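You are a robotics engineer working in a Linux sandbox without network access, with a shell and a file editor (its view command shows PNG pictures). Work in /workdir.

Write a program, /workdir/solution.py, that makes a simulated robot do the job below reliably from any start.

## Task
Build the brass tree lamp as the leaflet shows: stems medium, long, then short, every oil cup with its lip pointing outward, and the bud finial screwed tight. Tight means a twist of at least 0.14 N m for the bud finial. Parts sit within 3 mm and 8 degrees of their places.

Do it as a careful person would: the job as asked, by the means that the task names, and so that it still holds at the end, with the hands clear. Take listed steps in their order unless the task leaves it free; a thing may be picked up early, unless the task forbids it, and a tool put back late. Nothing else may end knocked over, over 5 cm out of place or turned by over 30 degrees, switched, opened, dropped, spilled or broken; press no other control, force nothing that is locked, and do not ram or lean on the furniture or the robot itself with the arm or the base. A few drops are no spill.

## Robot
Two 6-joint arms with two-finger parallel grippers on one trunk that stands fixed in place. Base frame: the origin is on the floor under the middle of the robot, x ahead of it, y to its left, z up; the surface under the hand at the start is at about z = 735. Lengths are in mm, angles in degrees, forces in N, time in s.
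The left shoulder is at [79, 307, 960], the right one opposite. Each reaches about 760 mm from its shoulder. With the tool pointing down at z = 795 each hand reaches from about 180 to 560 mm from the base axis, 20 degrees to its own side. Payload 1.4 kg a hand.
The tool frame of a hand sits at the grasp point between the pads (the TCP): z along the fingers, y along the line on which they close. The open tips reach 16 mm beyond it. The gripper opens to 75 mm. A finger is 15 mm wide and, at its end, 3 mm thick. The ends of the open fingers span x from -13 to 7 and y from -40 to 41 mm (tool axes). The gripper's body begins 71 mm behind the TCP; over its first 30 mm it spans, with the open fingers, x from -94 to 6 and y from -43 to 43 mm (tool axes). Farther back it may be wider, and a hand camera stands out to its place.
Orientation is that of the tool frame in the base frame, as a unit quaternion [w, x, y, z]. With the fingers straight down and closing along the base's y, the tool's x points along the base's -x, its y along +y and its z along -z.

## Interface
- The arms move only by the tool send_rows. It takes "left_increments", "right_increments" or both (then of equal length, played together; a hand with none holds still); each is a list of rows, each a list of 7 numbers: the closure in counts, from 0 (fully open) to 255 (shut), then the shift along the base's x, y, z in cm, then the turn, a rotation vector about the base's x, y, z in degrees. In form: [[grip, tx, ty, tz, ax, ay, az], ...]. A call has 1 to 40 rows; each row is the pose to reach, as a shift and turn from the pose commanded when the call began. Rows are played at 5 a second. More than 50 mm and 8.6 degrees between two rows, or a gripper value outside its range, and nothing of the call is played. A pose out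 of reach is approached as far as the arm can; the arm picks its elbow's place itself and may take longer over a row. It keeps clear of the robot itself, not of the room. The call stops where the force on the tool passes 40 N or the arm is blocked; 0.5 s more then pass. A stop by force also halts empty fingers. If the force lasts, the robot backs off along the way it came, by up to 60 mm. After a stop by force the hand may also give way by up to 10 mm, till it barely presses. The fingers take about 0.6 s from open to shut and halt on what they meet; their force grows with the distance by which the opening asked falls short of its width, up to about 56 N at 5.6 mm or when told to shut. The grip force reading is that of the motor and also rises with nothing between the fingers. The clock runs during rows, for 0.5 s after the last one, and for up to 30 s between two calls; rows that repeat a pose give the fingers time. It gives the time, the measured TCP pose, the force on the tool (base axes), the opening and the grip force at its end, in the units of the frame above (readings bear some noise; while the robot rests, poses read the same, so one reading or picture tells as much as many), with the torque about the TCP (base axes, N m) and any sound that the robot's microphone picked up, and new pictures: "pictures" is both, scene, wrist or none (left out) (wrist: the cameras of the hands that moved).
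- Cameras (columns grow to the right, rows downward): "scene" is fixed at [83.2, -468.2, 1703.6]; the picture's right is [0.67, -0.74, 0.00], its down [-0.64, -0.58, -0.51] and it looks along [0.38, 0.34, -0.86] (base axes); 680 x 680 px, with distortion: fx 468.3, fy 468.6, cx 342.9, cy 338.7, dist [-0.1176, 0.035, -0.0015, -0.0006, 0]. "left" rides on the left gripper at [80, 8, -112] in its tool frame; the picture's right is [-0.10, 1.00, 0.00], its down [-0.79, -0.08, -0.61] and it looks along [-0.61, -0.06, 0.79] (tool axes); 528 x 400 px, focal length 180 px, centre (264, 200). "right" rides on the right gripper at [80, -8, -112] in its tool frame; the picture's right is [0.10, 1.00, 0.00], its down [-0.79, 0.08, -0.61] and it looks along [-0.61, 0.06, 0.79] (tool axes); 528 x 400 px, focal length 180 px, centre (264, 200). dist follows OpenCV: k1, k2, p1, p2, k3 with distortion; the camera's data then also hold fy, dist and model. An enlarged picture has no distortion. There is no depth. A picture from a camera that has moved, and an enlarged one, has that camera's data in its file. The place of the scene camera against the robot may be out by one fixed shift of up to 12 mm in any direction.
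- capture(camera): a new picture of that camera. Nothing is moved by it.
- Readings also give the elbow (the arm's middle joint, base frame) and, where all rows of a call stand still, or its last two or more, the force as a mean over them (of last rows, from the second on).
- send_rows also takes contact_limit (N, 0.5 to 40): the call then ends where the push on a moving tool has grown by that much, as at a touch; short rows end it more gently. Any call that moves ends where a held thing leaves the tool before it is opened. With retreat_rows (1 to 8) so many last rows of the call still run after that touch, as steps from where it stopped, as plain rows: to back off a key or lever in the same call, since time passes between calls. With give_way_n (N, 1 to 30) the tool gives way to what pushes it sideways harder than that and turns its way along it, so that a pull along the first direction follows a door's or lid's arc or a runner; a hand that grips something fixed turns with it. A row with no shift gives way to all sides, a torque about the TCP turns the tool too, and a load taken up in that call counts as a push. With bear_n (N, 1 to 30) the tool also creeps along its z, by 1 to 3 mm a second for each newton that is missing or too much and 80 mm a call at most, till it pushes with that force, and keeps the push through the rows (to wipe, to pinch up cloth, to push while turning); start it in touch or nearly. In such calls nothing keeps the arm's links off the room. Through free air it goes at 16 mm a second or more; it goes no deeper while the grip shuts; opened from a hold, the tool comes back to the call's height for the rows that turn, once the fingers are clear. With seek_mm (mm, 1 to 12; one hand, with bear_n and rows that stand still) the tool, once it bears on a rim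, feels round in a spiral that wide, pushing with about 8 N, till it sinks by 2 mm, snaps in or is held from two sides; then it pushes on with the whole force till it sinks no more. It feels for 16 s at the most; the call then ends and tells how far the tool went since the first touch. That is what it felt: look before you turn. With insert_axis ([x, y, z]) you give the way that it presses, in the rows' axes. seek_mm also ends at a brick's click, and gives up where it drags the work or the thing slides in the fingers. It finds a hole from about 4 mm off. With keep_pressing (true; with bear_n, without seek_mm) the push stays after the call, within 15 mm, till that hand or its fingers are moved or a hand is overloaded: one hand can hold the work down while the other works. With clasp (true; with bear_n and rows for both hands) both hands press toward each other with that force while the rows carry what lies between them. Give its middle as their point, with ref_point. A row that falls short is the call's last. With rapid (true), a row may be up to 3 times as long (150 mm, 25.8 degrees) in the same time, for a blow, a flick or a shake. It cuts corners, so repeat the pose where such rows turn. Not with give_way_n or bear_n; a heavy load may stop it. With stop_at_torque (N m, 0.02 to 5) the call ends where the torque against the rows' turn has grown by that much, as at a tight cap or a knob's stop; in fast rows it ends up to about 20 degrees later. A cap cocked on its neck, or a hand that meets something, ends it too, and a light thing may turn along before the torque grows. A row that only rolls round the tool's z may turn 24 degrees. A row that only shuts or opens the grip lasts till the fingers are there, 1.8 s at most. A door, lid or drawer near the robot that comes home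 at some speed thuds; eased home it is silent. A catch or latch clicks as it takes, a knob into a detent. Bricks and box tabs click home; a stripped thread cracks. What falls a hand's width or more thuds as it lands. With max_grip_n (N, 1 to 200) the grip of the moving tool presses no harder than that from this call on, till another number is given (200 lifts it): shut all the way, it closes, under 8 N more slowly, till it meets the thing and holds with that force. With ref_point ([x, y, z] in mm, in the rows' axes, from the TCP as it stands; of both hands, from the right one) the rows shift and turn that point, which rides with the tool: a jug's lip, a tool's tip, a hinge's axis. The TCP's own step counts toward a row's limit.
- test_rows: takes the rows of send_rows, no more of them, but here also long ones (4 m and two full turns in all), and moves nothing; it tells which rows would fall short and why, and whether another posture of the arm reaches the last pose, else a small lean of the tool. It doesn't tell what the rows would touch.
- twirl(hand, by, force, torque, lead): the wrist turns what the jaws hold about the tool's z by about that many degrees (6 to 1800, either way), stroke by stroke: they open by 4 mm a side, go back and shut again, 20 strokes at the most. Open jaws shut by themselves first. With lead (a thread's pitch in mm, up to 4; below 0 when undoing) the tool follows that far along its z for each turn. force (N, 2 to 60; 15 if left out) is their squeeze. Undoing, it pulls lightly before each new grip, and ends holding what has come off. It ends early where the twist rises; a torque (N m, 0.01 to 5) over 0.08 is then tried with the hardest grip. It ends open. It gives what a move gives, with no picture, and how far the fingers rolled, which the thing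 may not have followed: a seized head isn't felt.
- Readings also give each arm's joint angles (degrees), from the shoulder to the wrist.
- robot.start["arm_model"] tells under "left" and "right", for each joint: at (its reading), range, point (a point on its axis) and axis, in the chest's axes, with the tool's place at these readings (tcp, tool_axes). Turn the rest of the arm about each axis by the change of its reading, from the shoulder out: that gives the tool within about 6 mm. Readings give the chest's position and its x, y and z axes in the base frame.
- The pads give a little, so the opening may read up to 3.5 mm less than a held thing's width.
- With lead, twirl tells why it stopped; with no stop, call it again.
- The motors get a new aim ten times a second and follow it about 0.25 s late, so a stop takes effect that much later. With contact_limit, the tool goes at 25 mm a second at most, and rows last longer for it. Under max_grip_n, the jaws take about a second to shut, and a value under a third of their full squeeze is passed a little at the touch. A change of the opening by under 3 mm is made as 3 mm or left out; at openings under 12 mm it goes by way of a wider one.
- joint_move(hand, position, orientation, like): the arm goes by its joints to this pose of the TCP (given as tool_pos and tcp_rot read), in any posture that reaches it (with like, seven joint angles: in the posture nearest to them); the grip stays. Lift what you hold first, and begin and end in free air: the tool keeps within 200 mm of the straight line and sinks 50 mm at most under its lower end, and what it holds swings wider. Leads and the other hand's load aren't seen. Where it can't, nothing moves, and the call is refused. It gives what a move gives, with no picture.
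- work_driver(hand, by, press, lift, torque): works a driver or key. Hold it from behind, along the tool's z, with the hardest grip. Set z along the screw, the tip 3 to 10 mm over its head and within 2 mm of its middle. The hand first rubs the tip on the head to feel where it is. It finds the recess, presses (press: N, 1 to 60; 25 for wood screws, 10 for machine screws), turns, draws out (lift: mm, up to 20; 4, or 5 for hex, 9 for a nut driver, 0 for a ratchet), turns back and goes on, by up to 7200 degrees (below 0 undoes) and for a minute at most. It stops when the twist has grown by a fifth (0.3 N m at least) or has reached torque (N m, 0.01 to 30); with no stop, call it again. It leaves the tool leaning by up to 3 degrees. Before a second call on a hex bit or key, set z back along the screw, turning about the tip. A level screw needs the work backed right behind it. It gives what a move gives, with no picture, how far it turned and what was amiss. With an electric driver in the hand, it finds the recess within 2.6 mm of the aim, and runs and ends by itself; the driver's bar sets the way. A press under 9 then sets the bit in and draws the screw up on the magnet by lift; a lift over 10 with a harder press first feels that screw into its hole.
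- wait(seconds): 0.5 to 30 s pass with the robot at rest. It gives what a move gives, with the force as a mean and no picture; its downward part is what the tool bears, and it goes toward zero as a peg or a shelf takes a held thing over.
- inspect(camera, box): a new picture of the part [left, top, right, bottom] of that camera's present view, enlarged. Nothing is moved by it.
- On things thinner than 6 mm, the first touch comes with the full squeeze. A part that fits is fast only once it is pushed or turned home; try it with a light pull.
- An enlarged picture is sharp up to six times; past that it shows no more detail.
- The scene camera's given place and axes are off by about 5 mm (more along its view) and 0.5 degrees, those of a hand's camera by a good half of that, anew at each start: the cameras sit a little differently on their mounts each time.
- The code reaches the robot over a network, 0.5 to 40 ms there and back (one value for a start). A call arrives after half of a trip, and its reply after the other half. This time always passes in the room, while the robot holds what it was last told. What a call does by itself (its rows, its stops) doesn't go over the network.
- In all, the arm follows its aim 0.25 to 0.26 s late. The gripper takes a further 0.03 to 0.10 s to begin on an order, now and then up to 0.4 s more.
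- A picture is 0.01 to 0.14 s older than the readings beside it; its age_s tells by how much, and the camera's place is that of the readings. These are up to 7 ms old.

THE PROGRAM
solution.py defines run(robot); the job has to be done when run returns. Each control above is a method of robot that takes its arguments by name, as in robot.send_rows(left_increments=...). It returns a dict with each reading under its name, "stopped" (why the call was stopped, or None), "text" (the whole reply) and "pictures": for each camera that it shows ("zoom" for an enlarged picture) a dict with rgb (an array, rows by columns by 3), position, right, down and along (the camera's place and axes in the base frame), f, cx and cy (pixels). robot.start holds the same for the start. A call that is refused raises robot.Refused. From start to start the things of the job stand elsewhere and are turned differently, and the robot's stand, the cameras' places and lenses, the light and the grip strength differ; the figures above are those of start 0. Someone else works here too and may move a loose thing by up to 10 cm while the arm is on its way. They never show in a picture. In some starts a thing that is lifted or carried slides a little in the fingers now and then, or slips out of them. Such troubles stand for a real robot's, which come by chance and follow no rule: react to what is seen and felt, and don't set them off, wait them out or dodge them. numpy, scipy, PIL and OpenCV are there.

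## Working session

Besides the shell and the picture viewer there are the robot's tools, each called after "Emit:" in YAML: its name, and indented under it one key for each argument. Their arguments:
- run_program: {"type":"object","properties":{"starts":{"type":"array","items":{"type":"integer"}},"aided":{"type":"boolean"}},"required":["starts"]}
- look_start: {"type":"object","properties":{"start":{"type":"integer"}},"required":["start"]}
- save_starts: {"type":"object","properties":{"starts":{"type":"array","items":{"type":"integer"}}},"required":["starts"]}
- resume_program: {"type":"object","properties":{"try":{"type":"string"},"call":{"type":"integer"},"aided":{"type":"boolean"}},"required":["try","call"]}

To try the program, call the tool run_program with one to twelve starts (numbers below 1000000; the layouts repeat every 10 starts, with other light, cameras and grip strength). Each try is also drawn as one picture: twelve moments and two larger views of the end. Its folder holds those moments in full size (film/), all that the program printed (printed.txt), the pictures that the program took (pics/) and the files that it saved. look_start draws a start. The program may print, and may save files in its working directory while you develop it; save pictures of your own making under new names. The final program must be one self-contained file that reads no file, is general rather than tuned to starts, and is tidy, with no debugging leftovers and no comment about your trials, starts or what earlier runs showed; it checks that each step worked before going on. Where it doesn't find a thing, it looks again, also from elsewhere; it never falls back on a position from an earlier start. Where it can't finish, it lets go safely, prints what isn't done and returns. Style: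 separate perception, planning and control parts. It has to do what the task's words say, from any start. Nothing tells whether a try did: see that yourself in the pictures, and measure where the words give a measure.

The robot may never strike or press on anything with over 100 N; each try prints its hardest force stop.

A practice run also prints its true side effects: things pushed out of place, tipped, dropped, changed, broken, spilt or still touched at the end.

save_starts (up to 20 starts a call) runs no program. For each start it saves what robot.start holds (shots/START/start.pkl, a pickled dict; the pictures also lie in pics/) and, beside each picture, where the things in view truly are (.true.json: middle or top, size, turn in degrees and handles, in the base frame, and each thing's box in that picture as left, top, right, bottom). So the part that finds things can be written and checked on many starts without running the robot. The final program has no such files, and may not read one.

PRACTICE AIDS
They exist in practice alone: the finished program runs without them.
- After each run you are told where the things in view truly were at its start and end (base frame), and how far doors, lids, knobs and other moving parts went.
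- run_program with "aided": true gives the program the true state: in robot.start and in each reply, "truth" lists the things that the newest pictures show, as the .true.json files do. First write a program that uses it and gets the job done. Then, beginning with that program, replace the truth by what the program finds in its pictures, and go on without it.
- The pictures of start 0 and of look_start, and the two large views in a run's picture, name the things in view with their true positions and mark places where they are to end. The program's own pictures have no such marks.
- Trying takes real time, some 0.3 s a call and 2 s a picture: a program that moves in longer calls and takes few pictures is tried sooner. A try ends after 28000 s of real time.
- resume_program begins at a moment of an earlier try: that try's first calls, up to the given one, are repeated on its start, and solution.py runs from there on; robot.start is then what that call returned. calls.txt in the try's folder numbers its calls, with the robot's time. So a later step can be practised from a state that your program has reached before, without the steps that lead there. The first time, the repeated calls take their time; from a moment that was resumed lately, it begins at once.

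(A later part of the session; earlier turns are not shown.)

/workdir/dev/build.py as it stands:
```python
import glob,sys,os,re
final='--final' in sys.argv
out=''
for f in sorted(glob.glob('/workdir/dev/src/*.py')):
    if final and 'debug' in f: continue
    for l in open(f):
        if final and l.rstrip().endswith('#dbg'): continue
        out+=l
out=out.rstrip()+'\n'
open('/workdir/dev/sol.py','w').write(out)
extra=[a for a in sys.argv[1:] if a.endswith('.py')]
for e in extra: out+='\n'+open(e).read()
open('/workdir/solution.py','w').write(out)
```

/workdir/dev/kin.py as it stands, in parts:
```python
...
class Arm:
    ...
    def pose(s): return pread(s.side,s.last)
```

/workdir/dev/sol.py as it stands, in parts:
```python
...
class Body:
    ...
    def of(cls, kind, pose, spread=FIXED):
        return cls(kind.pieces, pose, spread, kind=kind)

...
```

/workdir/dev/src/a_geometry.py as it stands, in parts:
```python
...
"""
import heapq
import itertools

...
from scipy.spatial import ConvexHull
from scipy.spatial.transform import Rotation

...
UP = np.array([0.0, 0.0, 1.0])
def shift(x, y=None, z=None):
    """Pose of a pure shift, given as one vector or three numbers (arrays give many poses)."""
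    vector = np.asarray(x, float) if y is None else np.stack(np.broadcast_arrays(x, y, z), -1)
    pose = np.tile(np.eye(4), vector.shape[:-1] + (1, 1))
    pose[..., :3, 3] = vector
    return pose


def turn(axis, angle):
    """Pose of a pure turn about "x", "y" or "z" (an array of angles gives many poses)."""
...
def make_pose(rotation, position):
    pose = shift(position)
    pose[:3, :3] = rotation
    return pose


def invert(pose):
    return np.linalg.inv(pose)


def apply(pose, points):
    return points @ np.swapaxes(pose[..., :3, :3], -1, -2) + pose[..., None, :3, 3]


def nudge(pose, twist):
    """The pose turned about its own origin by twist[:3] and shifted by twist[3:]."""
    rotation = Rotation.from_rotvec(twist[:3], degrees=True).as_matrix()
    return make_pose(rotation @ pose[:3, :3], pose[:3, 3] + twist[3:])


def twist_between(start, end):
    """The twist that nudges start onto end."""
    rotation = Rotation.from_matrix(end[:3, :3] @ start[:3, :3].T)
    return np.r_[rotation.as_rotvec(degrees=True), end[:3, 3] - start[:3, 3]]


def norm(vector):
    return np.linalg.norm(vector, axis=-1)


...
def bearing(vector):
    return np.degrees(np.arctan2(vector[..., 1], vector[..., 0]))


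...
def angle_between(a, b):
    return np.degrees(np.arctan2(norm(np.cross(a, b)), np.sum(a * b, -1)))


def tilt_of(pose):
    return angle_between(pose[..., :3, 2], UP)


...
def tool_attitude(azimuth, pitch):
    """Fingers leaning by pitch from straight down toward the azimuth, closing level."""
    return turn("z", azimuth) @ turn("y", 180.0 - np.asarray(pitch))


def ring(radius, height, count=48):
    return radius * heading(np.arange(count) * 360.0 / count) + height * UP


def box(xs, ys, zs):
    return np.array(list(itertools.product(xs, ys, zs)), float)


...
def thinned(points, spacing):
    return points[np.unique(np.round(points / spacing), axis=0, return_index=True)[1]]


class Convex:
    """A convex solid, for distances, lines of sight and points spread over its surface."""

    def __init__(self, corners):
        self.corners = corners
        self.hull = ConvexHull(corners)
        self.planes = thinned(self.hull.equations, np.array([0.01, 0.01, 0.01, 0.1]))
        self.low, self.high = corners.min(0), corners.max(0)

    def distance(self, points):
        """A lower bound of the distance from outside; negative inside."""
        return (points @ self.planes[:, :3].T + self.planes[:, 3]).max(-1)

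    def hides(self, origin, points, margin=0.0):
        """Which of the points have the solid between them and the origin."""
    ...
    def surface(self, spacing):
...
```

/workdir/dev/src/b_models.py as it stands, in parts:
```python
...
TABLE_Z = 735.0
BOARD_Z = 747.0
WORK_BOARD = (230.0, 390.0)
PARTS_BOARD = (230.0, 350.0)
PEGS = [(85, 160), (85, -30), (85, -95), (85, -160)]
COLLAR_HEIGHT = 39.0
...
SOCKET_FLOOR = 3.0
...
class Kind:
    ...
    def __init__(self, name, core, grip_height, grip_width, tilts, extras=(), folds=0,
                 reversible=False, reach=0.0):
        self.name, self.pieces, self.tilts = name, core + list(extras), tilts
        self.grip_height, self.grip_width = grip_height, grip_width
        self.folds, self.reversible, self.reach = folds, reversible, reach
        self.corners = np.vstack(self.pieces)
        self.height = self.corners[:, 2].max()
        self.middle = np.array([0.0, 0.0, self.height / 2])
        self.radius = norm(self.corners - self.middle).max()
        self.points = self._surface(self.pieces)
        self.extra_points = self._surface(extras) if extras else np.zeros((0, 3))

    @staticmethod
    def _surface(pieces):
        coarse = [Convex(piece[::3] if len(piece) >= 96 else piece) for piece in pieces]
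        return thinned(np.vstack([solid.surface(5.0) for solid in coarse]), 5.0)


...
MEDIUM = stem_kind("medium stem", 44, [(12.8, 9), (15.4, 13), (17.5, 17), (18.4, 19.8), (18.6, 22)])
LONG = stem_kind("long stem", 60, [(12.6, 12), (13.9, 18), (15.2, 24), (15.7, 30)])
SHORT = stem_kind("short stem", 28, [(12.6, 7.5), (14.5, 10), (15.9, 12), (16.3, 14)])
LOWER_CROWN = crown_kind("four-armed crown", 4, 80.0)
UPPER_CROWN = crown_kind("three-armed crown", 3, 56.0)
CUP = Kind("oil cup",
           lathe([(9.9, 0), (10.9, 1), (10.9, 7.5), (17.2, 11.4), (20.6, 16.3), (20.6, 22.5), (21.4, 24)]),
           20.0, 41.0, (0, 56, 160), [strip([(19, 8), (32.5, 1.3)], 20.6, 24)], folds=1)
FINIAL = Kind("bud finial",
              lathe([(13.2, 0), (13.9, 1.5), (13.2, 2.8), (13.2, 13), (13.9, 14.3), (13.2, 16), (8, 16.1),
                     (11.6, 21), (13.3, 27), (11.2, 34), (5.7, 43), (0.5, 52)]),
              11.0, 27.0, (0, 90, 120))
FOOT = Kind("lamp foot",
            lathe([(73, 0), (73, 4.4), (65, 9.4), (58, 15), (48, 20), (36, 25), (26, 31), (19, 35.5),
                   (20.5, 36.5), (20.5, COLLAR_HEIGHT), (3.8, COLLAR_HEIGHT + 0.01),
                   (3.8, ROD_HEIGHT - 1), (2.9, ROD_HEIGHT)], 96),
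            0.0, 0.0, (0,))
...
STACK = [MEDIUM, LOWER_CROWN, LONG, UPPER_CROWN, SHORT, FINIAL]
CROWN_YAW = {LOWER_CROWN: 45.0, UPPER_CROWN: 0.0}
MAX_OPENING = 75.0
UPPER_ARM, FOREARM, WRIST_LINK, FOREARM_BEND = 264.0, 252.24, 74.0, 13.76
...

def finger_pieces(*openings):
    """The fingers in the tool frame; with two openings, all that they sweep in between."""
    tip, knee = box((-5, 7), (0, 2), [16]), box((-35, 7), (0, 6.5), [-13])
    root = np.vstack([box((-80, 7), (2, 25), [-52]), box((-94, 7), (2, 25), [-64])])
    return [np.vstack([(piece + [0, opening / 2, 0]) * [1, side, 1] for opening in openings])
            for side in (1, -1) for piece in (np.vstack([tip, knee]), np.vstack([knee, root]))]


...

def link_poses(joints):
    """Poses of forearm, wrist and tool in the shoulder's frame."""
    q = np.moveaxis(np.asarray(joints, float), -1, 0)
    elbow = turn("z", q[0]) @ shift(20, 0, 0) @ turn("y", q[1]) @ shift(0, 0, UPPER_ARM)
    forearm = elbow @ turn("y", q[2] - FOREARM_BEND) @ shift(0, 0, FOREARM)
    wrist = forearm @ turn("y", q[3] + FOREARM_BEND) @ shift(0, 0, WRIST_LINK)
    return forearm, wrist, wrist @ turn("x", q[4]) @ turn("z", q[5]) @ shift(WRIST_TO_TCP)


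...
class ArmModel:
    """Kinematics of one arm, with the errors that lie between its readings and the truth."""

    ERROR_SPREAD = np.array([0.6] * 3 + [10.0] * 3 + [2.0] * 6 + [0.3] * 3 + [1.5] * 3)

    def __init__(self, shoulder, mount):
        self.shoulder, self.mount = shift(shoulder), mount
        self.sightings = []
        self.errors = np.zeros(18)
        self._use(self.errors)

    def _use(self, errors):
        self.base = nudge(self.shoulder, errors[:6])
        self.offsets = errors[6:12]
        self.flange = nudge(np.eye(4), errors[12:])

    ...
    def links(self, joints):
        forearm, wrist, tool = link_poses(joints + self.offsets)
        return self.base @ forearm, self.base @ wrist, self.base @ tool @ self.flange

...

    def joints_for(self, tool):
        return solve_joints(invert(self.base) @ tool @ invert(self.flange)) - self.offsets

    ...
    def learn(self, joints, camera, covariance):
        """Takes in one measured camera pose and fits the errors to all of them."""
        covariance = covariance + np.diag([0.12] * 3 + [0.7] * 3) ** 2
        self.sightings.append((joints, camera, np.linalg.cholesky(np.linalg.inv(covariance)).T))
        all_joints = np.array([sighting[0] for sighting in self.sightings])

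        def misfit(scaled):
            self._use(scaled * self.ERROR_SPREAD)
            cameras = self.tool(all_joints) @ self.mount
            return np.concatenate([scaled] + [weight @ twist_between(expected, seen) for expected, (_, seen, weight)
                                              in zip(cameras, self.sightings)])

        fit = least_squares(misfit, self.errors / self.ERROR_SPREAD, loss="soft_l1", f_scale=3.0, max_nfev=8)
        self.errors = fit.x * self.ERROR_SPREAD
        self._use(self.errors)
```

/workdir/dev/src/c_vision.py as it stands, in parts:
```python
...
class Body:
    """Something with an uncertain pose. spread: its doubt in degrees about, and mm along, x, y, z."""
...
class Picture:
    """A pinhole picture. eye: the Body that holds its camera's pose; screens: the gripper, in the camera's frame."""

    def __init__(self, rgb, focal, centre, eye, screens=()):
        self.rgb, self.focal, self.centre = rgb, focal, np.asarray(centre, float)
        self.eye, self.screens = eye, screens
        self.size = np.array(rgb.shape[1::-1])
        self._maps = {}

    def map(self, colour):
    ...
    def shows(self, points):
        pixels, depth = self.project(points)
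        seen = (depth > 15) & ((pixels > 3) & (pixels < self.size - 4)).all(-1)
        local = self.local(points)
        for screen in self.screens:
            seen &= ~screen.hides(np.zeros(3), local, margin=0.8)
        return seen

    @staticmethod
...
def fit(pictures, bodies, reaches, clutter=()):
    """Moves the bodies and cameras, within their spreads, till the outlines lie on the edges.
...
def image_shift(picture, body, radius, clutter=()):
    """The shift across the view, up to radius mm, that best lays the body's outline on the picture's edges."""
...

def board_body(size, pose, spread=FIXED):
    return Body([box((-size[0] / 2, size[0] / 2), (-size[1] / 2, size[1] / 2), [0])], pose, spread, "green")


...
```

```bash
cd /workdir; python3 - <<'E'
import re
def sub(path,old,new,count=1):
    s=open(path).read(); assert old in s,(path,old); open(path,'w').write(s.replace(old,new,count))
A='dev/src/a_geometry.py'
sub(A,'''    rotation = Rotation.from_matrix(end[:3, :3] @ start[:3, :3].T)
    return np.r_[rotation.as_rotvec(degrees=True), end[:3, 3] - start[:3, 3]]
''','''    rotation = Rotation.from_matrix(end[..., :3, :3] @ np.swapaxes(start[..., :3, :3], -1, -2))
    return np.concatenate([rotation.as_rotvec(degrees=True), end[..., :3, 3] - start[..., :3, 3]], -1)
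''')
sub(A,'''class Convex:
''','''def clustered(points, cell=24.0, size=40):
    """The points in compact groups of equal size, as one array."""
    labels = np.unique(np.floor(points / cell), axis=0, return_inverse=True)[1].ravel()
    groups = [points[labels == label] for label in np.unique(labels)]
    return np.array([np.resize(group[i:i + size], (size, 3))
                     for group in groups for i in range(0, len(group), size)]).reshape(-1, size, 3)


class Convex:
''')
sub(A,'''        self.low, self.high = corners.min(0), corners.max(0)
''','')
sub(A,'''        return (points @ self.planes[:, :3].T + self.planes[:, 3]).max(-1)
''','''        heights = self.planes[:, :3] @ points.reshape(-1, 3).T + self.planes[:, 3:]
        return heights.max(0).reshape(points.shape[:-1])
''')
B='dev/src/b_models.py'
s=open(B).read()
i=s.index('def finger_pieces'); j=s.index('def link_poses')
s=s[:i]+'''FINGER_SECTIONS = [box((-4, 6.3), (0, 2.6), [15.2]), box((-13.4, 6.2), (0, 4.6), [6]),
                   box((-27, 6.4), (0.7, 6.7), [-9.2]), box((-56.4, 6.4), (3.6, 17), [-35]),
                   box((-80, 6.4), (3.6, 25), [-52]), box((-94, 6.4), (3.6, 25), [-64])]
FINGER_PIECES = [np.vstack(FINGER_SECTIONS[first:last]) for first, last in ((0, 3), (2, 4), (3, 6))]
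HAND_PIECES = [box((-94, 8), (-44, 44), (-95, -64)),
               np.vstack([ring(32, z, 8) + [-44, 0, 0] for z in (-90, -200)]),
               box((-92, -70), (-22, 22), (-112, -90))]
CAMERA_PIECES = [box((-15, 80), (-6, 6), (-130, -118)),
                 np.vstack([box([x], (-22, 22), [z]) for x, z in ((76, -122), (92, -103), (107, -118), (91, -137))])]


class Shell:
    """The convex solids of one rigid thing, with a few points on their surfaces."""

    def __init__(self, pieces):
        self.solids = [Convex(piece) for piece in pieces]
        self.points = thinned(np.vstack([solid.surface(35.0) for solid in self.solids]), 1.0)
        self.corners = np.vstack(pieces)


FINGER, HAND, CAMERA = Shell(FINGER_PIECES), Shell(HAND_PIECES), Shell(CAMERA_PIECES)
WRIST = Shell([box((-105, 35), (-40, 40), (-45, 39)), box((-43, 43), (-43, 43), (-117, -40))])
LOWER_ARM = Shell([box((-56, 42), (-44, 44), (-FOREARM, 0))])


def finger_poses(opening):
    """Both fingers in the tool frame; the second is the mirror image of the first."""
    return [np.diag([1.0, side, 1.0, 1.0]) @ shift(0.0, np.asarray(opening) / 2, 0.0) for side in (1, -1)]


def hand_shells(tool, opening):
    return [(tool, HAND), (tool, CAMERA)] + [(tool @ finger, FINGER) for finger in finger_poses(opening)]


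'''+s[j:]
s=s.replace("(48, 20), (36, 25), (26, 31), (19, 35.5),","(48, 18.5), (36, 22), (26, 27.5), (18, 34.5),")
s=s.replace('''        self.points = self._surface(self.pieces)
        self.extra_points = self._surface(extras) if extras else np.zeros((0, 3))
''','''        self.points = self._surface(self.pieces)
        self.clusters = clustered(self.points)
        self.extra_clusters = clustered(self._surface(extras)) if extras else self.clusters[:0]
''')
i=s.index('    ERROR_SPREAD'); j=s.index('    def _use')
s=s[:i]+'''    ERROR_SPREAD = np.array([0.6, 0.6, 2.0, 25, 25, 10] + [2.0] * 6 + [0.3] * 3 + [1.0] * 3)

    def __init__(self, shoulder, mount):
        self.shoulder, self.mount = shift(shoulder), mount
        self.sightings = []
        self.errors = np.zeros(18)
        self._use(self.errors)

'''+s[j:]
s=s.replace('''    def joints_for(self, tool):''','''    def camera(self, joints):
        return self.tool(joints) @ self.mount

    def shells(self, joints, opening):
        forearm, wrist, tool = self.links(joints)
        return hand_shells(tool, opening) + [(wrist, WRIST), (forearm, LOWER_ARM)]

    def joints_for(self, tool):''')
i=s.index('        all_joints = np.array')
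s=s[:i]+'''        all_joints, cameras, weights = (np.array(column) for column in zip(*self.sightings))

        def misfit(scaled):
            self._use(scaled * self.ERROR_SPREAD)
            return np.r_[scaled, (weights @ twist_between(self.camera(all_joints), cameras)[..., None]).ravel()]

        best = least_squares(misfit, self.errors / self.ERROR_SPREAD, loss="soft_l1", f_scale=3.0,
                             ftol=1e-3, max_nfev=20)
        self.errors = best.x * self.ERROR_SPREAD
        self._use(self.errors)


'''
open(B,'w').write(s)
C='dev/src/c_vision.py'
sub(C,'''    """A pinhole picture. eye: the Body that holds its camera's pose; screens: the gripper, in the camera's frame."""''',
'''    """A pinhole picture. eye: the Body that holds its camera's pose; screens: (pose, Shell) of what may hide things."""''')
sub(C,'''        self.eye, self.screens = eye, screens
''','''        self.eye = eye
        self.screens = [(invert(pose) @ eye.pose, shell) for pose, shell in screens]
''')
sub(C,'''        for screen in self.screens:
            seen &= ~screen.hides(np.zeros(3), local, margin=0.8)
        return seen
''','''        for camera, shell in self.screens:
            for solid in shell.solids:
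                seen[seen] = ~solid.hides(camera[:3, 3], apply(camera, local[seen]), margin=0.8)
        return seen
''')
sub(C,'''def board_body(''','''def find_mount(picture, opening):
    """Fits the picture's camera, given in the tool frame, to the fingers that it shows."""
    tips, roots = (Body([apply(finger, piece) for finger in finger_poses(opening) for piece in pieces],
                        np.eye(4), colour="dark") for pieces in (FINGER_PIECES[:2], FINGER_PIECES[2:]))
    picture.eye.pose = shift(-image_shift(picture, tips, 9.0, [roots])) @ picture.eye.pose
    fit([picture], [tips], (12, 8, 6, 4, 3, 3), [roots])
    return tips.match


def board_body(''')
E
cat > dev/src/d_planning.py <<'E'
# ======================================================================================
# Planning: the work place, grasps, moves, views and paths
# ======================================================================================

CLEAR_ENOUGH = 14.0
HOVER_Z = 850.0
GRIP_POINT = np.array([-1.5, 0.0, 9.5])
AROUND = np.arange(0.0, 360.0, 10.0)
PITCHES = np.arange(-180.0, 180.0, 6.0)


class Obstacles:
    """What an arm has to stay clear of: convex solids, and clusters of points on smaller things."""

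    def __init__(self, solids, clusters):
        self.solids, self.clusters = solids, clusters
        self.centres = (clusters.max(1) + clusters.min(1)) / 2
        self.radii = norm(clusters - self.centres[:, None]).max(1)

    def clearance(self, shells):
        """The least distance, up to CLEAR_ENOUGH, for each of many postures given as (poses, Shell) pairs."""
        least = np.full(len(shells[0][0]), CLEAR_ENOUGH)
        for poses, shell in shells:
            live = np.flatnonzero(least > -5)
            middles, radius = apply(poses[live], shell.middle[None])[:, 0], shell.radius + CLEAR_ENOUGH
            for solid in self.solids:
                rows = live[solid.distance(middles) < radius]
                least[rows] = np.minimum(least[rows], solid.distance(apply(poses[rows], shell.points)).min(1))
            rows, columns = np.nonzero((cdist(middles, self.centres) < radius + self.radii) & (least[live, None] > -5))
            rows = live[rows]
            local = ((self.centres[columns] - poses[rows, :3, 3])[:, None] @ poses[rows, :3, :3])[:, 0]
            for solid in shell.solids:
                near = solid.distance(local) - self.radii[columns] < least[rows]
                frames = poses[rows[near]]
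                points = (self.clusters[columns[near]] - frames[:, None, :3, 3]) @ frames[:, :3, :3]
                np.minimum.at(least, rows[near], solid.distance(points).min(1))
        return least

    def blocking(self, eyes, target):
        """How many clusters lie on the line of sight from each eye to the target."""
        rays, offsets = eyes - target, self.centres - target
        along = rays / norm(rays)[:, None] @ offsets.T
        across = np.sqrt(np.maximum(norm(offsets) ** 2 - along ** 2, 0))
        return ((along > 35) & (along < norm(rays)[:, None]) & (across < self.radii + 8)).sum(1)


class Scene:
    """What is known of the work place."""

    def __init__(self):
        self.work_board = self.parts_board = self.foot = None
        self.loose, self.fitted = [], []

    @property
    def boards(self):
        return [board for board in (self.work_board, self.parts_board) if board is not None]

    @property
    def lamp(self):
        return [self.foot] + self.fitted if self.foot else []

    @property
    def pegs(self):
        return apply(self.work_board.pose, np.c_[PEGS, np.zeros(len(PEGS))])

    def edge_distance(self, point):
        """How far the point lies outside the nearest board; negative over one."""
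        return min((np.abs(apply(invert(board.pose), point[None])[0]) - board.pieces[0].max(0))[:2].max()
                   for board in self.boards)

    def support(self, point):
        return BOARD_Z if self.edge_distance(point) < 0 else TABLE_Z

    def furniture(self, floor):
        """Solids for the table (filled up to the floor height), the robot's stand and all round the boards."""
        pieces = [box((-500, 1500), (-1500, 1500), (0, floor)), box((-500, 165), (-700, 700), (0, 900))]
        pieces += [box((-100, 140), (y - 55, y + 55), (0, 1010)) for y in (-300, 300)]
        pieces += [apply(board.pose, np.vstack([board.pieces[0], board.pieces[0] - 50 * UP])) for board in self.boards]
        if self.foot is None:
            pieces.append(box((370, 1500), (-1500, 1500), (0, 1000)))
        else:
            behind = box((232, 900), (-1000, 1500), (-100, 300))
            leaflet = np.vstack([box((116, 300), (330, 770), [-15]), box((215, 300), (330, 770), [290])])
            beside = box((-260, 300), (750, 1200), (-100, 100))
            pieces += [apply(self.work_board.pose, piece) for piece in (behind, leaflet, beside)]
        return [Convex(piece) for piece in pieces]

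    def obstacles(self, target=None, floor=TABLE_Z, others=()):
        """All obstacles; of the target only what the fingers may not touch."""
        clusters = [CUP.clusters[:0], *others]
        clusters += [apply(body.pose, body.kind.extra_clusters if body is target else body.kind.clusters)
                     for body in self.lamp + self.loose]
        if self.work_board is not None:
            clusters += [clustered(np.vstack([ring(3.5, z, 4) for z in (4, 8, 12)])) + peg for peg in self.pegs]
        return Obstacles(self.furniture(floor), np.concatenate(clusters))

    def seat(self, kind):
        """Where a part of the stack belongs on the rod."""
        height = COLLAR_HEIGHT + sum(below.height for below in STACK[:STACK.index(kind)])
        return self.foot.pose @ shift(0, 0, height) @ turn("z", CROWN_YAW.get(kind, 0.0))

    def has_room(self, kind, pose, mover):
        """Whether a part would rest there on one level, well apart from everything but the mover."""
        points = apply(pose, kind.points)
        middle = pose[:3, :3] @ kind.middle + pose[:3, 3]
        if abs(self.edge_distance(middle)) < (22 if tilt_of(pose) < 45 else 45):
            return False
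        if min(solid.distance(points).min() for solid in self.furniture(TABLE_Z - 20)[:]) < -0.5:
            return False
        others = np.vstack([self.pegs] + [body.points for body in self.lamp + self.loose if body is not mover])
        return cdist(points[::4], others[norm(others - middle) < kind.radius + 40]).min(initial=99) > 25


class Grasps:
    """All the grasps of one kind of part, as a table of tool poses in the part's frame.

    Rows go round the part's axis. Columns pitch the hand against that axis; the last two take the part by its ends.
    """

    def __init__(self, kind):
        self.kind = kind
        across = shift(0, 0, kind.grip_height) @ tool_attitude(0.0, PITCHES)
        by_ends = shift(kind.middle) @ tool_attitude(0.0, 90.0) @ turn("z", [90.0, -90.0])
        self.poses = turn("z", AROUND)[:, None] @ np.concatenate([across, by_ends]) @ shift(-GRIP_POINT)
        self.widths = np.tile(np.r_[[kind.grip_width] * len(PITCHES), kind.height, kind.height], (len(AROUND), 1))
        self.openings = np.minimum(self.widths + 15, MAX_OPENING)
        shells = hand_shells(self.poses.reshape(-1, 4, 4), self.openings.ravel())
        room = np.min([Obstacles([], kind.extra_clusters).clearance(hand_shells(shells[0][0], openings.ravel()))
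                       for openings in (self.openings, self.widths)], 0)
        self.costs = crowding_cost(room).reshape(self.widths.shape) / 2
        self.costs[:, -2:] += 4 if 90 in kind.tilts else np.inf

    def merged(self, costs):
        """Each grasp's least cost among those that the part's symmetry makes equal to it."""
        if self.kind.reversible:
            across = np.roll(costs[:, :-2], len(PITCHES) // 2, 1)
            costs = np.minimum(costs, np.hstack([across, costs[:, :-3:-1]]))
        folds = self.kind.folds or len(AROUND)
        return np.tile(costs.reshape(folds, -1, costs.shape[1]).min(0), (folds, 1))


def crowding_cost(clearance):
    return np.where(clearance > 2, 30 / np.maximum(clearance, 2) - 30 / CLEAR_ENOUGH, np.inf)


@functools.cache
def grasps_of(kind):
    return Grasps(kind)


def tool_costs(model, obstacles, tools, openings, heights):
    """How awkward each tool pose is, the way up to each of the heights (of the grip point) included."""
    grip_z = apply(tools, GRIP_POINT[None])[:, 0, 2]
    joints = np.array([model.joints_for(shift(0.0, 0.0, np.maximum(z - grip_z, 0)) @ tools) for z in (0, *heights)])
    leeway = model.leeway(joints).min(0)
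    room = np.where(leeway > 2, CLEAR_ENOUGH, 0.0)
    for level in joints:
        live = room > 2
        room[live] = np.minimum(room[live], obstacles.clearance(model.shells(level[live], openings[live])))
    posture = np.nan_to_num((joints[0, :, 4] / 60) ** 2 + (joints[0, :, 5] / 120) ** 2)
    return crowding_cost(room) + 12 / np.clip(leeway, 2, 15) + posture + 8 * np.abs(tools[:, 2, 1])


def grasp_costs(model, obstacles, kind, pose, heights=(HOVER_Z,)):
    """The table of costs for holding a part at that pose with each of its grasps."""
    grasps = grasps_of(kind)
    costs = grasps.costs.copy()
    tools = pose @ grasps.poses
    live = np.isfinite(costs) & (np.abs(tools[..., 2, 1]) < 0.55) & (tools[..., 2, 2] < 0.1)
    costs[~live] = np.inf
    costs[live] += tool_costs(model, obstacles, tools[live], grasps.openings[live], heights)
    return costs


class Move:
    """One arm takes the part with a grasp, and carries it to a stop on the way or, with none, to its goal."""

    def __init__(self, cost, arm, kind, costs, stop=None):
        index = np.unravel_index(np.argmin(costs), costs.shape)
        grasps = grasps_of(kind)
        self.cost, self.arm, self.stop = cost, arm, stop
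        self.grasp, self.width, self.opening = grasps.poses[index], grasps.widths[index], grasps.openings[index]


def stopping_places(scene, part, arms):
    """Poses in which to set the part down for a new grip, the most handy first."""
    kind = part.kind
    shoulders = np.array([arm.model.shoulder[:3, 3] for arm in arms])
    spots = box(np.arange(290, 560, 15.0), np.arange(-700, 300, 15.0), [BOARD_Z])
    taken = np.vstack([scene.pegs] + [body.points[::5] for body in scene.lamp + scene.loose if body is not part])
    free = cdist(spots[:, :2], taken[:, :2]).min(1) - kind.radius
    awkward = ((cdist(spots[:, :2], shoulders[:, :2]) - 390) ** 2).max(1) / 90 ** 2 - np.minimum(free, 90) / 25
    for tilt in (0, 90) if 90 in kind.tilts else (0,):
        chosen = []
        for spot in spots[np.argsort(awkward)][:400]:
            if len(chosen) < (1 if tilt else 3) and all(norm(spot - other) > 70 for other in chosen):
                outward = bearing(spot - shoulders[0])
                attitudes = turn("z", outward + np.arange(0, 360, 90) if tilt else [0.0]) @ turn("y", tilt)
                middle = spot * [1, 1, 0] + UP * (scene.support(spot) + (kind.grip_width if tilt else kind.height) / 2)
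                poses = shift(middle) @ attitudes @ shift(-kind.middle)
                if scene.has_room(kind, poses[0], part):
                    chosen.append(spot)
                    yield from poses[:2 if kind.reversible else 4]


def plan_move(scene, part, goal_costs, builder, helper):
    """The next move that brings the part toward a goal at which the builder's grasps cost so much."""
    kind, grasps = part.kind, grasps_of(part.kind)
    goal_costs = grasps.merged(goal_costs)
    picks = {arm: grasp_costs(arm.model, scene.obstacles(part), kind, part.pose) for arm in (builder, helper)}
    direct = picks[builder] + goal_costs
    best = Move(direct.min(), builder, kind, direct)
    away = Scene.without(scene, part).obstacles()
    for arm, pick in picks.items():
        for stop in stopping_places(scene, part, [builder, arm]) if pick.min() + goal_costs.min() + 10 < best.cost else ():
            upright = tilt_of(stop) < 45
            tables = {user: stop_costs(user.model, away, kind, stop, upright) for user in {arm, builder}}
            for row, yaw in enumerate(AROUND if kind.folds else [0.0]):
                there = {user: grasps.merged(np.roll(table, -row, 0)) for user, table in tables.items()}
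                first = pick + there[arm]
                cost = first.min() + (there[builder] + goal_costs).min() + (6 if upright else 10)
                if cost < best.cost and scene.has_room(kind, stop @ turn("z", yaw), part):
                    best = Move(cost, arm, kind, first, stop @ turn("z", yaw))
    return best if np.isfinite(best.cost) else None


E
python3 dev/build.py
```

```text
(no output)
```

```bash
cd /workdir; python3 - <<'E'
def sub(path,old,new,count=1):
    s=open(path).read(); assert old in s,(path,old); open(path,'w').write(s.replace(old,new,count))
sub('dev/src/a_geometry.py','import heapq\n','import functools\nimport heapq\n')
sub('dev/src/a_geometry.py','from scipy.spatial.transform','from scipy.spatial.distance import cdist\nfrom scipy.spatial.transform')
sub('dev/src/b_models.py','''        self.corners = np.vstack(pieces)

''','''        self.middle = (self.points.max(0) + self.points.min(0)) / 2
        self.radius = norm(self.points - self.middle).max()

''')
s=open('dev/src/b_models.py').read()
i=s.index('class Shell'); j=s.index('FINGER, HAND, CAMERA')
shell=s[i:j]; s=s[:i].rstrip('\n')+'\n'+s[j:]
s=s.replace('''        self.extra_clusters =''','''        self.shell = Shell([piece[::6] if len(piece) >= 96 else piece for piece in self.pieces])
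        self.extra_clusters =''')
open('dev/src/b_models.py','w').write(s)
s=open('dev/src/a_geometry.py').read().rstrip('\n')+'\n\n\n'+shell
open('dev/src/a_geometry.py','w').write(s)
s=open('dev/src/d_planning.py').read()
i=s.index('    def obstacles(self'); j=s.index('    def seat(self')
s=s[:i]+'''    def obstacles(self, without=None, floor=TABLE_Z, others=()):
        clusters = [CUP.clusters[:0], *others]
        clusters += [apply(body.pose, body.kind.clusters) for body in self.lamp + self.loose if body is not without]
        if self.work_board is not None:
            clusters += [clustered(np.vstack([ring(3.5, z, 4) for z in (4, 8, 12)])) + peg for peg in self.pegs]
        return Obstacles(self.furniture(floor), np.concatenate(clusters))

'''+s[j:]
i=s.index('    def has_room'); j=s.index('class Grasps')
s=s[:i].rstrip('\n')+'\n\n\n'+s[j:]
i=s.index('def grasp_costs')
s=s[:i]+'''def grasp_costs(model, obstacles, kind, pose, heights=(HOVER_Z,)):
    """The table of costs for holding a part at that pose with each of its grasps."""
    grasps = grasps_of(kind)
    tools = pose @ grasps.poses
    live = np.isfinite(grasps.costs).any(0) & (np.abs(tools[..., 2, 1]) < 0.55) & (tools[..., 2, 2] < 0.1)
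    costs = np.full(live.shape, np.inf)
    costs[live] = tool_costs(model, obstacles, tools[live], grasps.openings[live], heights)
    return costs


class Move:
    """One arm takes the part with a grasp, and carries it to a stop on the way or, with none, to its goal."""

    def __init__(self, arm, kind, index, cost, stop):
        grasps = grasps_of(kind)
        self.arm, self.cost, self.stop = arm, cost, stop
        self.grasp, self.width, self.opening = grasps.poses[index], grasps.widths[index], grasps.openings[index]


def free_spots(scene, obstacles, kind, arms, margin):
    """Places, well apart, with level room for a part; those handy for all the arms come first."""
    spots = box(np.arange(280, 560, 12.0), np.arange(-700, 300, 12.0), [BOARD_Z])
    room = (cdist(spots[:, :2], obstacles.centres[:, :2]) - obstacles.radii / 2).min(1) - kind.radius
    reach = cdist(spots[:, :2], [arm.model.shoulder[:2, 3] for arm in arms])
    awkward = (((reach - 390) / 90) ** 2).max(1) - np.minimum(room, 90) / 25
    chosen = []
    for spot in spots[np.argsort(awkward)][np.sort(room[np.argsort(awkward)] > 15, kind="stable")[::-1]][:0]:
        pass
    for index in np.argsort(awkward):
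        spot, edge = spots[index], scene.edge_distance(spots[index])
        level = edge < -margin or edge > kind.radius + 8
        if room[index] > 15 and level and all(norm(spot - other) > 70 for other in chosen):
            chosen.append(spot)
            yield np.r_[spot[:2], scene.support(spot)]


def upright_stops(scene, obstacles, part, arms):
    """Stops at which the part stands, as (pose, {arm: table of costs})."""
    kind, merged = part.kind, grasps_of(part.kind).merged
    for spot in itertools.islice(free_spots(scene, obstacles, kind, arms, 20), 3):
        tables = {arm: grasp_costs(arm.model, obstacles, kind, shift(spot)) for arm in arms}
        for row in range(len(AROUND) // kind.folds if kind.folds else 1):
            yield shift(spot) @ turn("z", AROUND[row]), {arm: merged(np.roll(tables[arm], -row, 0)) for arm in arms}


def lying_stops(scene, obstacles, part, arms):
    """Stops at which the part lies as it does now, but in a better place and direction."""
    kind, merged = part.kind, grasps_of(part.kind).merged
    for spot in itertools.islice(free_spots(scene, obstacles, kind, arms, 40), 1):
        outward = bearing(spot - arms[-1].model.shoulder[:3, 3]) - bearing(part.pose[:3, 2])
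        for angle in np.arange(0, 180 if kind.reversible else 360, 45):
            attitude = turn("z", outward + angle) @ make_pose(part.pose[:3, :3], -part.pose[:3, :3] @ kind.middle)
            pose = shift(spot - UP * apply(attitude, kind.corners)[:, 2].min()) @ attitude
            yield pose, {arm: merged(grasp_costs(arm.model, obstacles, kind, pose)) for arm in arms}


def plan_move(scene, part, goal_costs, builder, helper):
    """The first move of the cheapest chain of moves to a goal at which the builder's grasps cost so much."""
    kind, grasps, obstacles = part.kind, grasps_of(part.kind), scene.obstacles(part)
    arms = [builder] if part.middle[1] < scene.parts_board.pose[1, 3] - 330 else [builder, helper]
    picks = {arm: grasp_costs(arm.model, obstacles, kind, part.pose) + grasps.costs for arm in arms}
    ahead = {builder: grasps.merged(goal_costs), helper: np.full(goal_costs.shape, np.inf)}
    next_stop = {arm: np.full(goal_costs.shape, None) for arm in arms}
    stops, least = [], min(pick.min() for pick in picks.values()) + goal_costs.min()

    def cheapest():
        arm = min(arms, key=lambda user: (picks[user] + ahead[user]).min())
        costs = picks[arm] + ahead[arm]
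        index = np.unravel_index(np.argmin(costs), costs.shape)
        stop = next_stop[arm][index]
        return Move(arm, kind, index, costs[index], None if stop is None else stops[stop][0])

    for more_stops in (upright_stops, lying_stops)[:2 if tilt_of(part.pose) > 30 else 1]:
        if cheapest().cost <= least + STOP_COST * (2 if stops else 1):
            break
        stops += more_stops(scene, obstacles, part, arms)
        for _, (number, (_, tables)) in itertools.product(range(2), enumerate(stops)):
            rest = STOP_COST + min((tables[arm] + grasps.costs + ahead[arm]).min() for arm in arms)
            for arm in arms:
                next_stop[arm][tables[arm] + rest < ahead[arm]] = number
                ahead[arm] = np.minimum(ahead[arm], tables[arm] + rest)
    move = cheapest()
    return move if np.isfinite(move.cost) else None


def plan_view(model, obstacles, joints, target, azimuth, pitch, distance, roll=None):
    """Joints that show the target in the camera's free field, seen as nearly as may be from that way and distance."""
    grid = np.array(list(itertools.product((0, 15, -15, 30, -30, 50, -50, 75, -75), (0, 10, -10, 20, -20, 35),
                                           (1, 0.8, 1.25, 1.6), (0, 30, -30, 60, -60, 90, -90), (10, 22))))
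    side, rise, stretch, spin, aim = grid.T
    rays = tool_attitude(azimuth + side, pitch + rise)
    tools = (shift(target) @ rays @ shift(0.0, 0.0, -distance * stretch) @ turn("z", spin + (roll or 0))
             @ turn("y", aim) @ shift(-model.mount[:3, 3]))
    options = model.joints_for(tools)
    costs = ((side / 25) ** 2 + (rise / 14) ** 2 + (np.log(stretch) / 0.3) ** 2
             + (spin / (80 if roll is None else 25)) ** 2 + np.nan_to_num(np.abs(options - joints).max(1)) / 100)
    ranked = [i for i in np.argsort(costs) if model.leeway(options[i]) > 4]
    for batch in np.array_split(ranked, len(ranked) // 100 + 1):
        if len(batch):
            room = obstacles.clearance(model.shells(options[batch], MAX_OPENING))
            total = costs[batch] + obstacles.blocking(model.camera(options[batch])[:, :3, 3], target) / 2
            if room.max() >= CLEAR_ENOUGH:
                return options[batch[np.argmin(np.where(room >= CLEAR_ENOUGH, total, np.inf))]]
    return None


def straight_path(model, start, end, step=5.0):
    """Joints along the straight way between two tool poses."""
    twist = twist_between(start, end)
    shares = np.linspace(0, 1, int(max(norm(twist[3:]), 4 * norm(twist[:3])) / step) + 2)
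    return model.joints_for(np.array([nudge(start, twist * share) for share in shares]))


def plan_travel(model, obstacles, start, goal, shells):
    """A path of joints through free air; shells(joints) tells the arm's solids. None if there is no way."""
    nodes = [start, goal]
    for end in (start, goal):
        tool = model.tool(end)
        nodes += [model.joints_for(shift(way) @ tool) for way in (60 * UP, 130 * UP, 210 * UP, -90 * tool[:3, 2])]
        nodes += [np.r_[end[0], lean, elbow, 55, end[4:] * share]
                  for lean, elbow in ((-10, 85), (-20, 115)) for share in (1, 0)]
    nodes = nodes[:2] + [node for node in nodes[2:] if model.leeway(node) > 2]
    margin = obstacles.clearance(shells(np.array([start, goal]))).min() - 1.5
    queue, done = [(0.0, 0.0, [0])], set()
    while queue:
        _, length, route = heapq.heappop(queue)
        if route[-1] in done:
            continue
        if len(route) > 1:
            a, b = nodes[route[-2]], nodes[route[-1]]
            if obstacles.clearance(shells(np.linspace(a, b, int(np.abs(a - b).max() / 2) + 2))).min() < margin:
                continue
        if route[-1] == 1:
            return np.array([nodes[i] for i in route])
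        done.add(route[-1])
        for i in set(range(len(nodes))) - done:
            longer = length + np.abs(nodes[i] - nodes[route[-1]]).max() + 5
            heapq.heappush(queue, (longer + np.abs(nodes[i] - goal).max(), longer, route + [i]))
    return None


'''
s=s.replace('''    for spot in spots[np.argsort(awkward)][np.sort(room[np.argsort(awkward)] > 15, kind="stable")[::-1]][:0]:
        pass
''','')
s=s.replace("HOVER_Z = 850.0\n","HOVER_Z = 850.0\nSTOP_COST = 7.0\n")
s=s.replace('''        shells = hand_shells(self.poses.reshape(-1, 4, 4), self.openings.ravel())
        room = np.min([Obstacles([], kind.extra_clusters).clearance(hand_shells(shells[0][0], openings.ravel()))
                       for openings in (self.openings, self.widths)], 0)
''','''        extras = Obstacles([], kind.extra_clusters)
        room = np.min([extras.clearance(hand_shells(self.poses.reshape(-1, 4, 4), openings.ravel()))
                       for openings in (self.openings, self.widths)], 0)
''')
s=s.replace('''            across = np.roll(costs[:, :-2], len(PITCHES) // 2, 1)
            costs = np.minimum(costs, np.hstack([across, costs[:, :-3:-1]]))''','''            across = np.roll(costs[:, :-2], len(PITCHES) // 2, 1)
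            costs = np.minimum(costs, np.hstack([across, costs[:, :-3:-1]]))''')
open('dev/src/d_planning.py','w').write(s)
E
python3 dev/build.py
cat > dev/p1.py <<'E'
from s2 import *
import sol
NAMES={'medium lamp stem':MEDIUM,'long lamp stem':LONG,'short lamp stem':SHORT,'four-armed crown':LOWER_CROWN,'three-armed crown':UPPER_CROWN,'brass oil cup':CUP,'bud finial':FINIAL}
class A:
    def __init__(s,side): s.side=side; s.model=ArmModel([60,300 if side=='left' else -300,960],shift(80,0,-112))
def truth(s):
    T={}
    for ss in (s,s+10):
        for t in json.load(open(f'shots/{ss}/pics/000_scene.true.json'))['things']: T[(t['name'],tuple(t.get('centre',[0])))]=t
    return list(T.values())
def scene_of(s,rng):
    sc=Scene(); T=truth(s); fy=[t for t in T if t['name']=='lamp foot'][0]['centre'][1]
    sc.work_board=board_body(WORK_BOARD,shift(488,fy-70,747)); sc.parts_board=board_body(PARTS_BOARD,shift(488,fy+490,747)); sc.foot=Body.of(FOOT,shift(478,fy,747))
    for t in T:
        k=NAMES.get(t['name'])
        if k is None: continue
        R=turn('z',rng.uniform(0,360))@turn('y',t['tilt'])@turn('z',rng.uniform(60,300) if k is CUP else 0) if t['tilt'] else turn('z',t['yaw']+(90 if k is UPPER_CROWN else 0))
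        off={CUP:6.5,UPPER_CROWN:14}.get(k,0); P=shift(t['centre'])@R@shift(-k.middle-[off,0,0]); b=Body.of(k,P)
        b.pose=shift(0,0,sc.support(b.middle)-apply(P,k.corners)[:,2].min())@P; sc.loose.append(b)
    return sc
def descr(m,part):
    u=invert(m.grasp)[:3,2]; T=part.pose@m.grasp
    return '%s c%.0f a=%.0f%s wp=%.0f yz=%.2f -> %s'%(m.arm.side[0],m.cost,np.degrees(np.arctan2(-u[0],-u[2])),' END' if abs(u[1])>.9 else '',angle_between(T[:3,2],-UP),T[2,1],'goal' if m.stop is None else '(%.0f,%.0f t%.0f)'%(*m.stop[:2,3],tilt_of(m.stop)))
if __name__=='__main__':
  R,L=A('right'),A('left'); rng=np.random.default_rng(int(sys.argv[1]))
  for s in range(10):
    sc=scene_of(s,rng); t0=time.time(); print('== layout',s)
    for k in STACK:
        steps=[(k,sc.seat(k))]+([(CUP,sc.seat(k)@turn('z',360/k.folds*i)@shift(k.reach,0,SOCKET_FLOOR)) for i in range(k.folds)] if k.reach else [])
        for kind,goal in steps:
            c=[b for b in sc.loose if b.kind is kind]
            if not c: continue
            part=min(c,key=lambda b:b.middle[1]); out=[]
            gc=grasp_costs(R.model,sc.obstacles(part),kind,goal,(goal[2,3]+70,) if kind is CUP else (980+35+kind.grip_height,))
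            d='%s(%.0f,%.0f t%.0f) goal %.1f'%(kind.name,*part.middle[:2],tilt_of(part.pose),gc.min())
            for n in range(4):
                m=plan_move(sc,part,gc,R,L)
                if m is None: out.append('NONE'); break
                out.append(descr(m,part))
                if m.stop is None: break
                part.pose=m.stop
            if kind is not CUP or tilt_of(goal)>1 or len(out)!=2 or m is None or 't0)' not in d or s==0: print('  ',d,' | '.join(out))
            sc.loose.remove(part); part.pose=goal; sc.fitted.append(part)
    print('   time %.1f'%(time.time()-t0))
E
OMP_NUM_THREADS=1 python3 dev/p1.py 0
```

```text
import 1.1161186695098877 [('four-armed crown', 859, 10), ('three-armed crown', 587, 8), ('oil cup', 276, 4), ('medium stem', 342, 5), ('long stem', 374, 5), ('short stem', 254, 5), ('bud finial', 241, 5), ('lamp foot', 2633, 6)]
== layout 0
   medium stem(669,-376 t0) goal 1.3 r c22 a=42 wp=42 yz=0.00 -> (388,-88 t0) | r c13 a=54 wp=54 yz=0.00 -> goal
   four-armed crown(520,140 t0) goal 1.3 r c12 a=54 wp=54 yz=0.00 -> goal
   oil cup(396,211 t0) goal 1.0 l c12 a=-6 wp=6 yz=0.00 -> (304,-4 t0) | r c3 a=24 wp=24 yz=0.00 -> goal
   oil cup(557,275 t0) goal 1.0 l c12 a=24 wp=24 yz=0.00 -> (304,-4 t0) | r c3 a=24 wp=24 yz=0.00 -> goal
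   oil cup(488,281 t0) goal 1.0 l c11 a=0 wp=0 yz=0.00 -> (376,-4 t0) | r c2 a=24 wp=24 yz=0.00 -> goal
   oil cup(366,302 t55) goal 1.0 NONE
   long stem(637,-515 t90) goal 0.8 r c14 a=-48 wp=46 yz=-0.34 -> goal
   three-armed crown(425,-490 t0) goal 1.0 r c5 a=24 wp=24 yz=0.00 -> goal
   oil cup(385,344 t0) goal 1.0 l c11 a=-6 wp=6 yz=0.00 -> (376,-4 t0) | r c2 a=24 wp=24 yz=0.00 -> goal
   oil cup(563,354 t0) goal 1.1 l c16 a=48 wp=48 yz=0.00 -> (304,-4 t0) | r c3 a=-24 wp=24 yz=0.00 -> goal
   oil cup(488,360 t0) goal 1.1 l c12 a=-6 wp=6 yz=0.00 -> (376,-4 t0) | r c3 a=24 wp=24 yz=0.00 -> goal
   short stem(551,-473 t0) goal 1.7 r c3 a=48 wp=48 yz=0.00 -> goal
   bud finial(672,-294 t90) goal 2.6 NONE
   time 2.2
== layout 1
   medium stem(626,-260 t0) goal 1.3 r c22 a=36 wp=36 yz=0.00 -> (328,-16 t0) | r c13 a=54 wp=54 yz=0.00 -> goal
   four-armed crown(499,242 t0) goal 1.3 r c13 a=54 wp=54 yz=0.00 -> goal
   oil cup(372,204 t0) goal 1.0 r c9 a=30 wp=30 yz=0.00 -> goal
   long stem(516,-315 t0) goal 0.8 r c2 a=54 wp=54 yz=0.00 -> goal
   three-armed crown(391,-381 t0) goal 1.0 r c4 a=30 wp=30 yz=0.00 -> goal
   short stem(558,-461 t90) goal 1.8 r c7 a=138 wp=48 yz=0.00 -> goal
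   bud finial(588,-143 t90) goal 2.6 NONE
   time 1.9
== layout 2
   medium stem(627,-308 t0) goal 1.3 r c23 a=48 wp=48 yz=0.00 -> (400,-112 t0) | r c13 a=54 wp=54 yz=0.00 -> goal
   four-armed crown(520,90 t0) goal 1.3 r c12 a=-42 wp=42 yz=0.00 -> goal
   oil cup(389,52 t0) goal 1.0 r c5 a=12 wp=12 yz=0.00 -> goal
   oil cup(413,225 t0) goal 1.0 r c3 a=48 wp=48 yz=0.00 -> goal
   long stem(493,-492 t0) goal 0.8 r c2 a=54 wp=54 yz=0.00 -> goal
   three-armed crown(374,-523 t0) goal 1.0 r c5 a=24 wp=24 yz=0.00 -> goal
   oil cup(358,334 t56) goal 1.1 l c25 a=18 wp=40 yz=0.35 -> (304,-76 t0) | r c3 a=-24 wp=24 yz=0.00 -> goal
   short stem(641,-552 t90) goal 1.7 r c6 a=-42 wp=48 yz=0.00 -> goal
   bud finial(668,-220 t90) goal 2.6 r c15 a=126 wp=36 yz=0.00 -> (288,-584 t90) | r c5 a=90 wp=0 yz=0.00 -> goal
   time 1.7
== layout 3
   medium stem(622,-316 t0) goal 1.3 r c24 a=48 wp=48 yz=0.00 -> (388,-88 t0) | r c13 a=54 wp=54 yz=0.00 -> goal
   four-armed crown(520,90 t0) goal 1.3 r c12 a=54 wp=54 yz=0.00 -> goal
   oil cup(395,59 t0) goal 1.0 r c4 a=12 wp=12 yz=0.00 -> goal
   oil cup(343,202 t56) goal 1.0 r c17 a=24 wp=34 yz=0.29 -> goal
   long stem(592,-483 t0) goal 0.8 r c2 a=54 wp=54 yz=0.00 -> goal
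   three-armed crown(448,-536 t0) goal 1.0 r c5 a=24 wp=24 yz=0.00 -> goal
   short stem(573,-540 t0) goal 1.7 r c3 a=48 wp=48 yz=0.00 -> goal
   bud finial(573,-220 t0) goal 2.6 NONE
   time 1.7
== layout 4
   medium stem(637,-380 t0) goal 1.3 r c22 a=30 wp=30 yz=0.00 -> (340,-76 t0) | r c13 a=54 wp=54 yz=0.00 -> goal
   four-armed crown(452,62 t0) goal 1.3 r c5 a=-30 wp=30 yz=0.00 -> goal
   oil cup(383,190 t0) goal 1.0 r c11 a=36 wp=36 yz=0.00 -> goal
   oil cup(337,275 t43) goal 1.0 r c22 a=18 wp=56 yz=0.51 -> (376,-4 t0) | r c3 a=24 wp=24 yz=0.00 -> goal
   long stem(560,-467 t0) goal 0.8 r c2 a=54 wp=54 yz=0.00 -> goal
   three-armed crown(407,-434 t0) goal 1.0 r c4 a=30 wp=30 yz=0.00 -> goal
   oil cup(346,369 t56) goal 1.1 l c25 a=48 wp=23 yz=0.39 -> (304,-4 t0) | r c3 a=18 wp=18 yz=0.00 -> goal
   short stem(547,-548 t90) goal 1.7 r c6 a=138 wp=48 yz=0.00 -> goal
   bud finial(625,-298 t90) goal 2.6 r c14 a=-54 wp=41 yz=0.34 -> goal
   time 1.8
== layout 5
   medium stem(624,-253 t0) goal 1.3 r c22 a=36 wp=36 yz=0.00 -> (340,-28 t0) | r c13 a=54 wp=54 yz=0.00 -> goal
   four-armed crown(520,190 t0) goal 1.3 r c12 a=54 wp=54 yz=0.00 -> goal
   oil cup(380,150 t0) goal 1.0 r c3 a=24 wp=24 yz=0.00 -> goal
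   oil cup(356,324 t56) goal 1.0 l c21 a=-6 wp=51 yz=-0.37 -> (304,68 t0) | r c2 a=24 wp=24 yz=0.00 -> goal
   long stem(343,-342 t90) goal 0.8 r c3 a=-114 wp=24 yz=0.00 -> goal
   three-armed crown(494,-431 t0) goal 1.0 r c4 a=30 wp=30 yz=0.00 -> goal
   short stem(640,-457 t90) goal 1.8 r c9 a=138 wp=49 yz=-0.17 -> goal
   bud finial(586,-154 t90) goal 2.6 NONE
   time 1.7
== layout 6
   medium stem(646,-322 t0) goal 1.3 r c22 a=36 wp=36 yz=0.00 -> (388,-88 t0) | r c13 a=54 wp=54 yz=0.00 -> goal
   four-armed crown(520,140 t0) goal 1.3 r c12 a=54 wp=54 yz=0.00 -> goal
   oil cup(387,114 t0) goal 1.0 r c4 a=18 wp=18 yz=0.00 -> goal
   long stem(573,-425 t0) goal 0.8 r c2 a=54 wp=54 yz=0.00 -> goal
   three-armed crown(437,-490 t0) goal 1.0 r c4 a=24 wp=24 yz=0.00 -> goal
   short stem(573,-490 t0) goal 1.7 r c3 a=48 wp=48 yz=0.00 -> goal
   bud finial(669,-210 t90) goal 2.6 NONE
   time 1.7
== layout 7
   medium stem(642,-250 t75) goal 1.3 r c14 a=-30 wp=46 yz=0.17 -> (302,-625 t75) | r c3 a=-48 wp=27 yz=0.00 -> goal
   four-armed crown(520,140 t0) goal 1.3 r c12 a=54 wp=54 yz=0.00 -> goal
   oil cup(347,268 t56) goal 1.0 l c22 a=-18 wp=40 yz=0.29 -> (376,-4 t0) | r c3 a=24 wp=24 yz=0.00 -> goal
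   long stem(573,-425 t0) goal 0.8 r c2 a=54 wp=54 yz=0.00 -> goal
   three-armed crown(437,-464 t0) goal 1.0 r c5 a=24 wp=24 yz=0.00 -> goal
   short stem(342,-344 t90) goal 1.7 r c7 a=126 wp=36 yz=0.00 -> goal
   bud finial(616,-358 t127) goal 2.6 r c15 a=90 wp=38 yz=0.14 -> goal
   time 1.7
== layout 8
   medium stem(646,-233 t90) goal 1.3 r c6 a=-54 wp=37 yz=-0.17 -> goal
   four-armed crown(516,241 t0) goal 1.3 l c21 a=12 wp=12 yz=0.00 -> (520,176 t0) | r c11 a=54 wp=54 yz=0.00 -> goal
   long stem(482,-424 t0) goal 0.8 r c2 a=54 wp=54 yz=0.00 -> goal
   three-armed crown(451,-309 t0) goal 1.0 r c5 a=30 wp=30 yz=0.00 -> goal
   short stem(573,-390 t0) goal 1.8 r c3 a=48 wp=48 yz=0.00 -> goal
   bud finial(654,-175 t90) goal 2.6 r c12 a=-48 wp=43 yz=-0.17 -> goal
   time 1.7
== layout 9
   medium stem(592,-255 t0) goal 1.3 r c13 a=54 wp=54 yz=0.00 -> goal
   four-armed crown(520,140 t0) goal 1.3 r c12 a=54 wp=54 yz=0.00 -> goal
   oil cup(355,261 t56) goal 1.0 NONE
   long stem(563,-398 t0) goal 0.8 r c3 a=54 wp=54 yz=0.00 -> goal
   three-armed crown(427,-462 t0) goal 1.0 r c5 a=24 wp=24 yz=0.00 -> goal
   short stem(594,-514 t0) goal 1.7 r c3 a=48 wp=48 yz=0.00 -> goal
   bud finial(655,-313 t90) goal 2.6 r c13 a=-42 wp=51 yz=-0.34 -> goal
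   time 1.6
```

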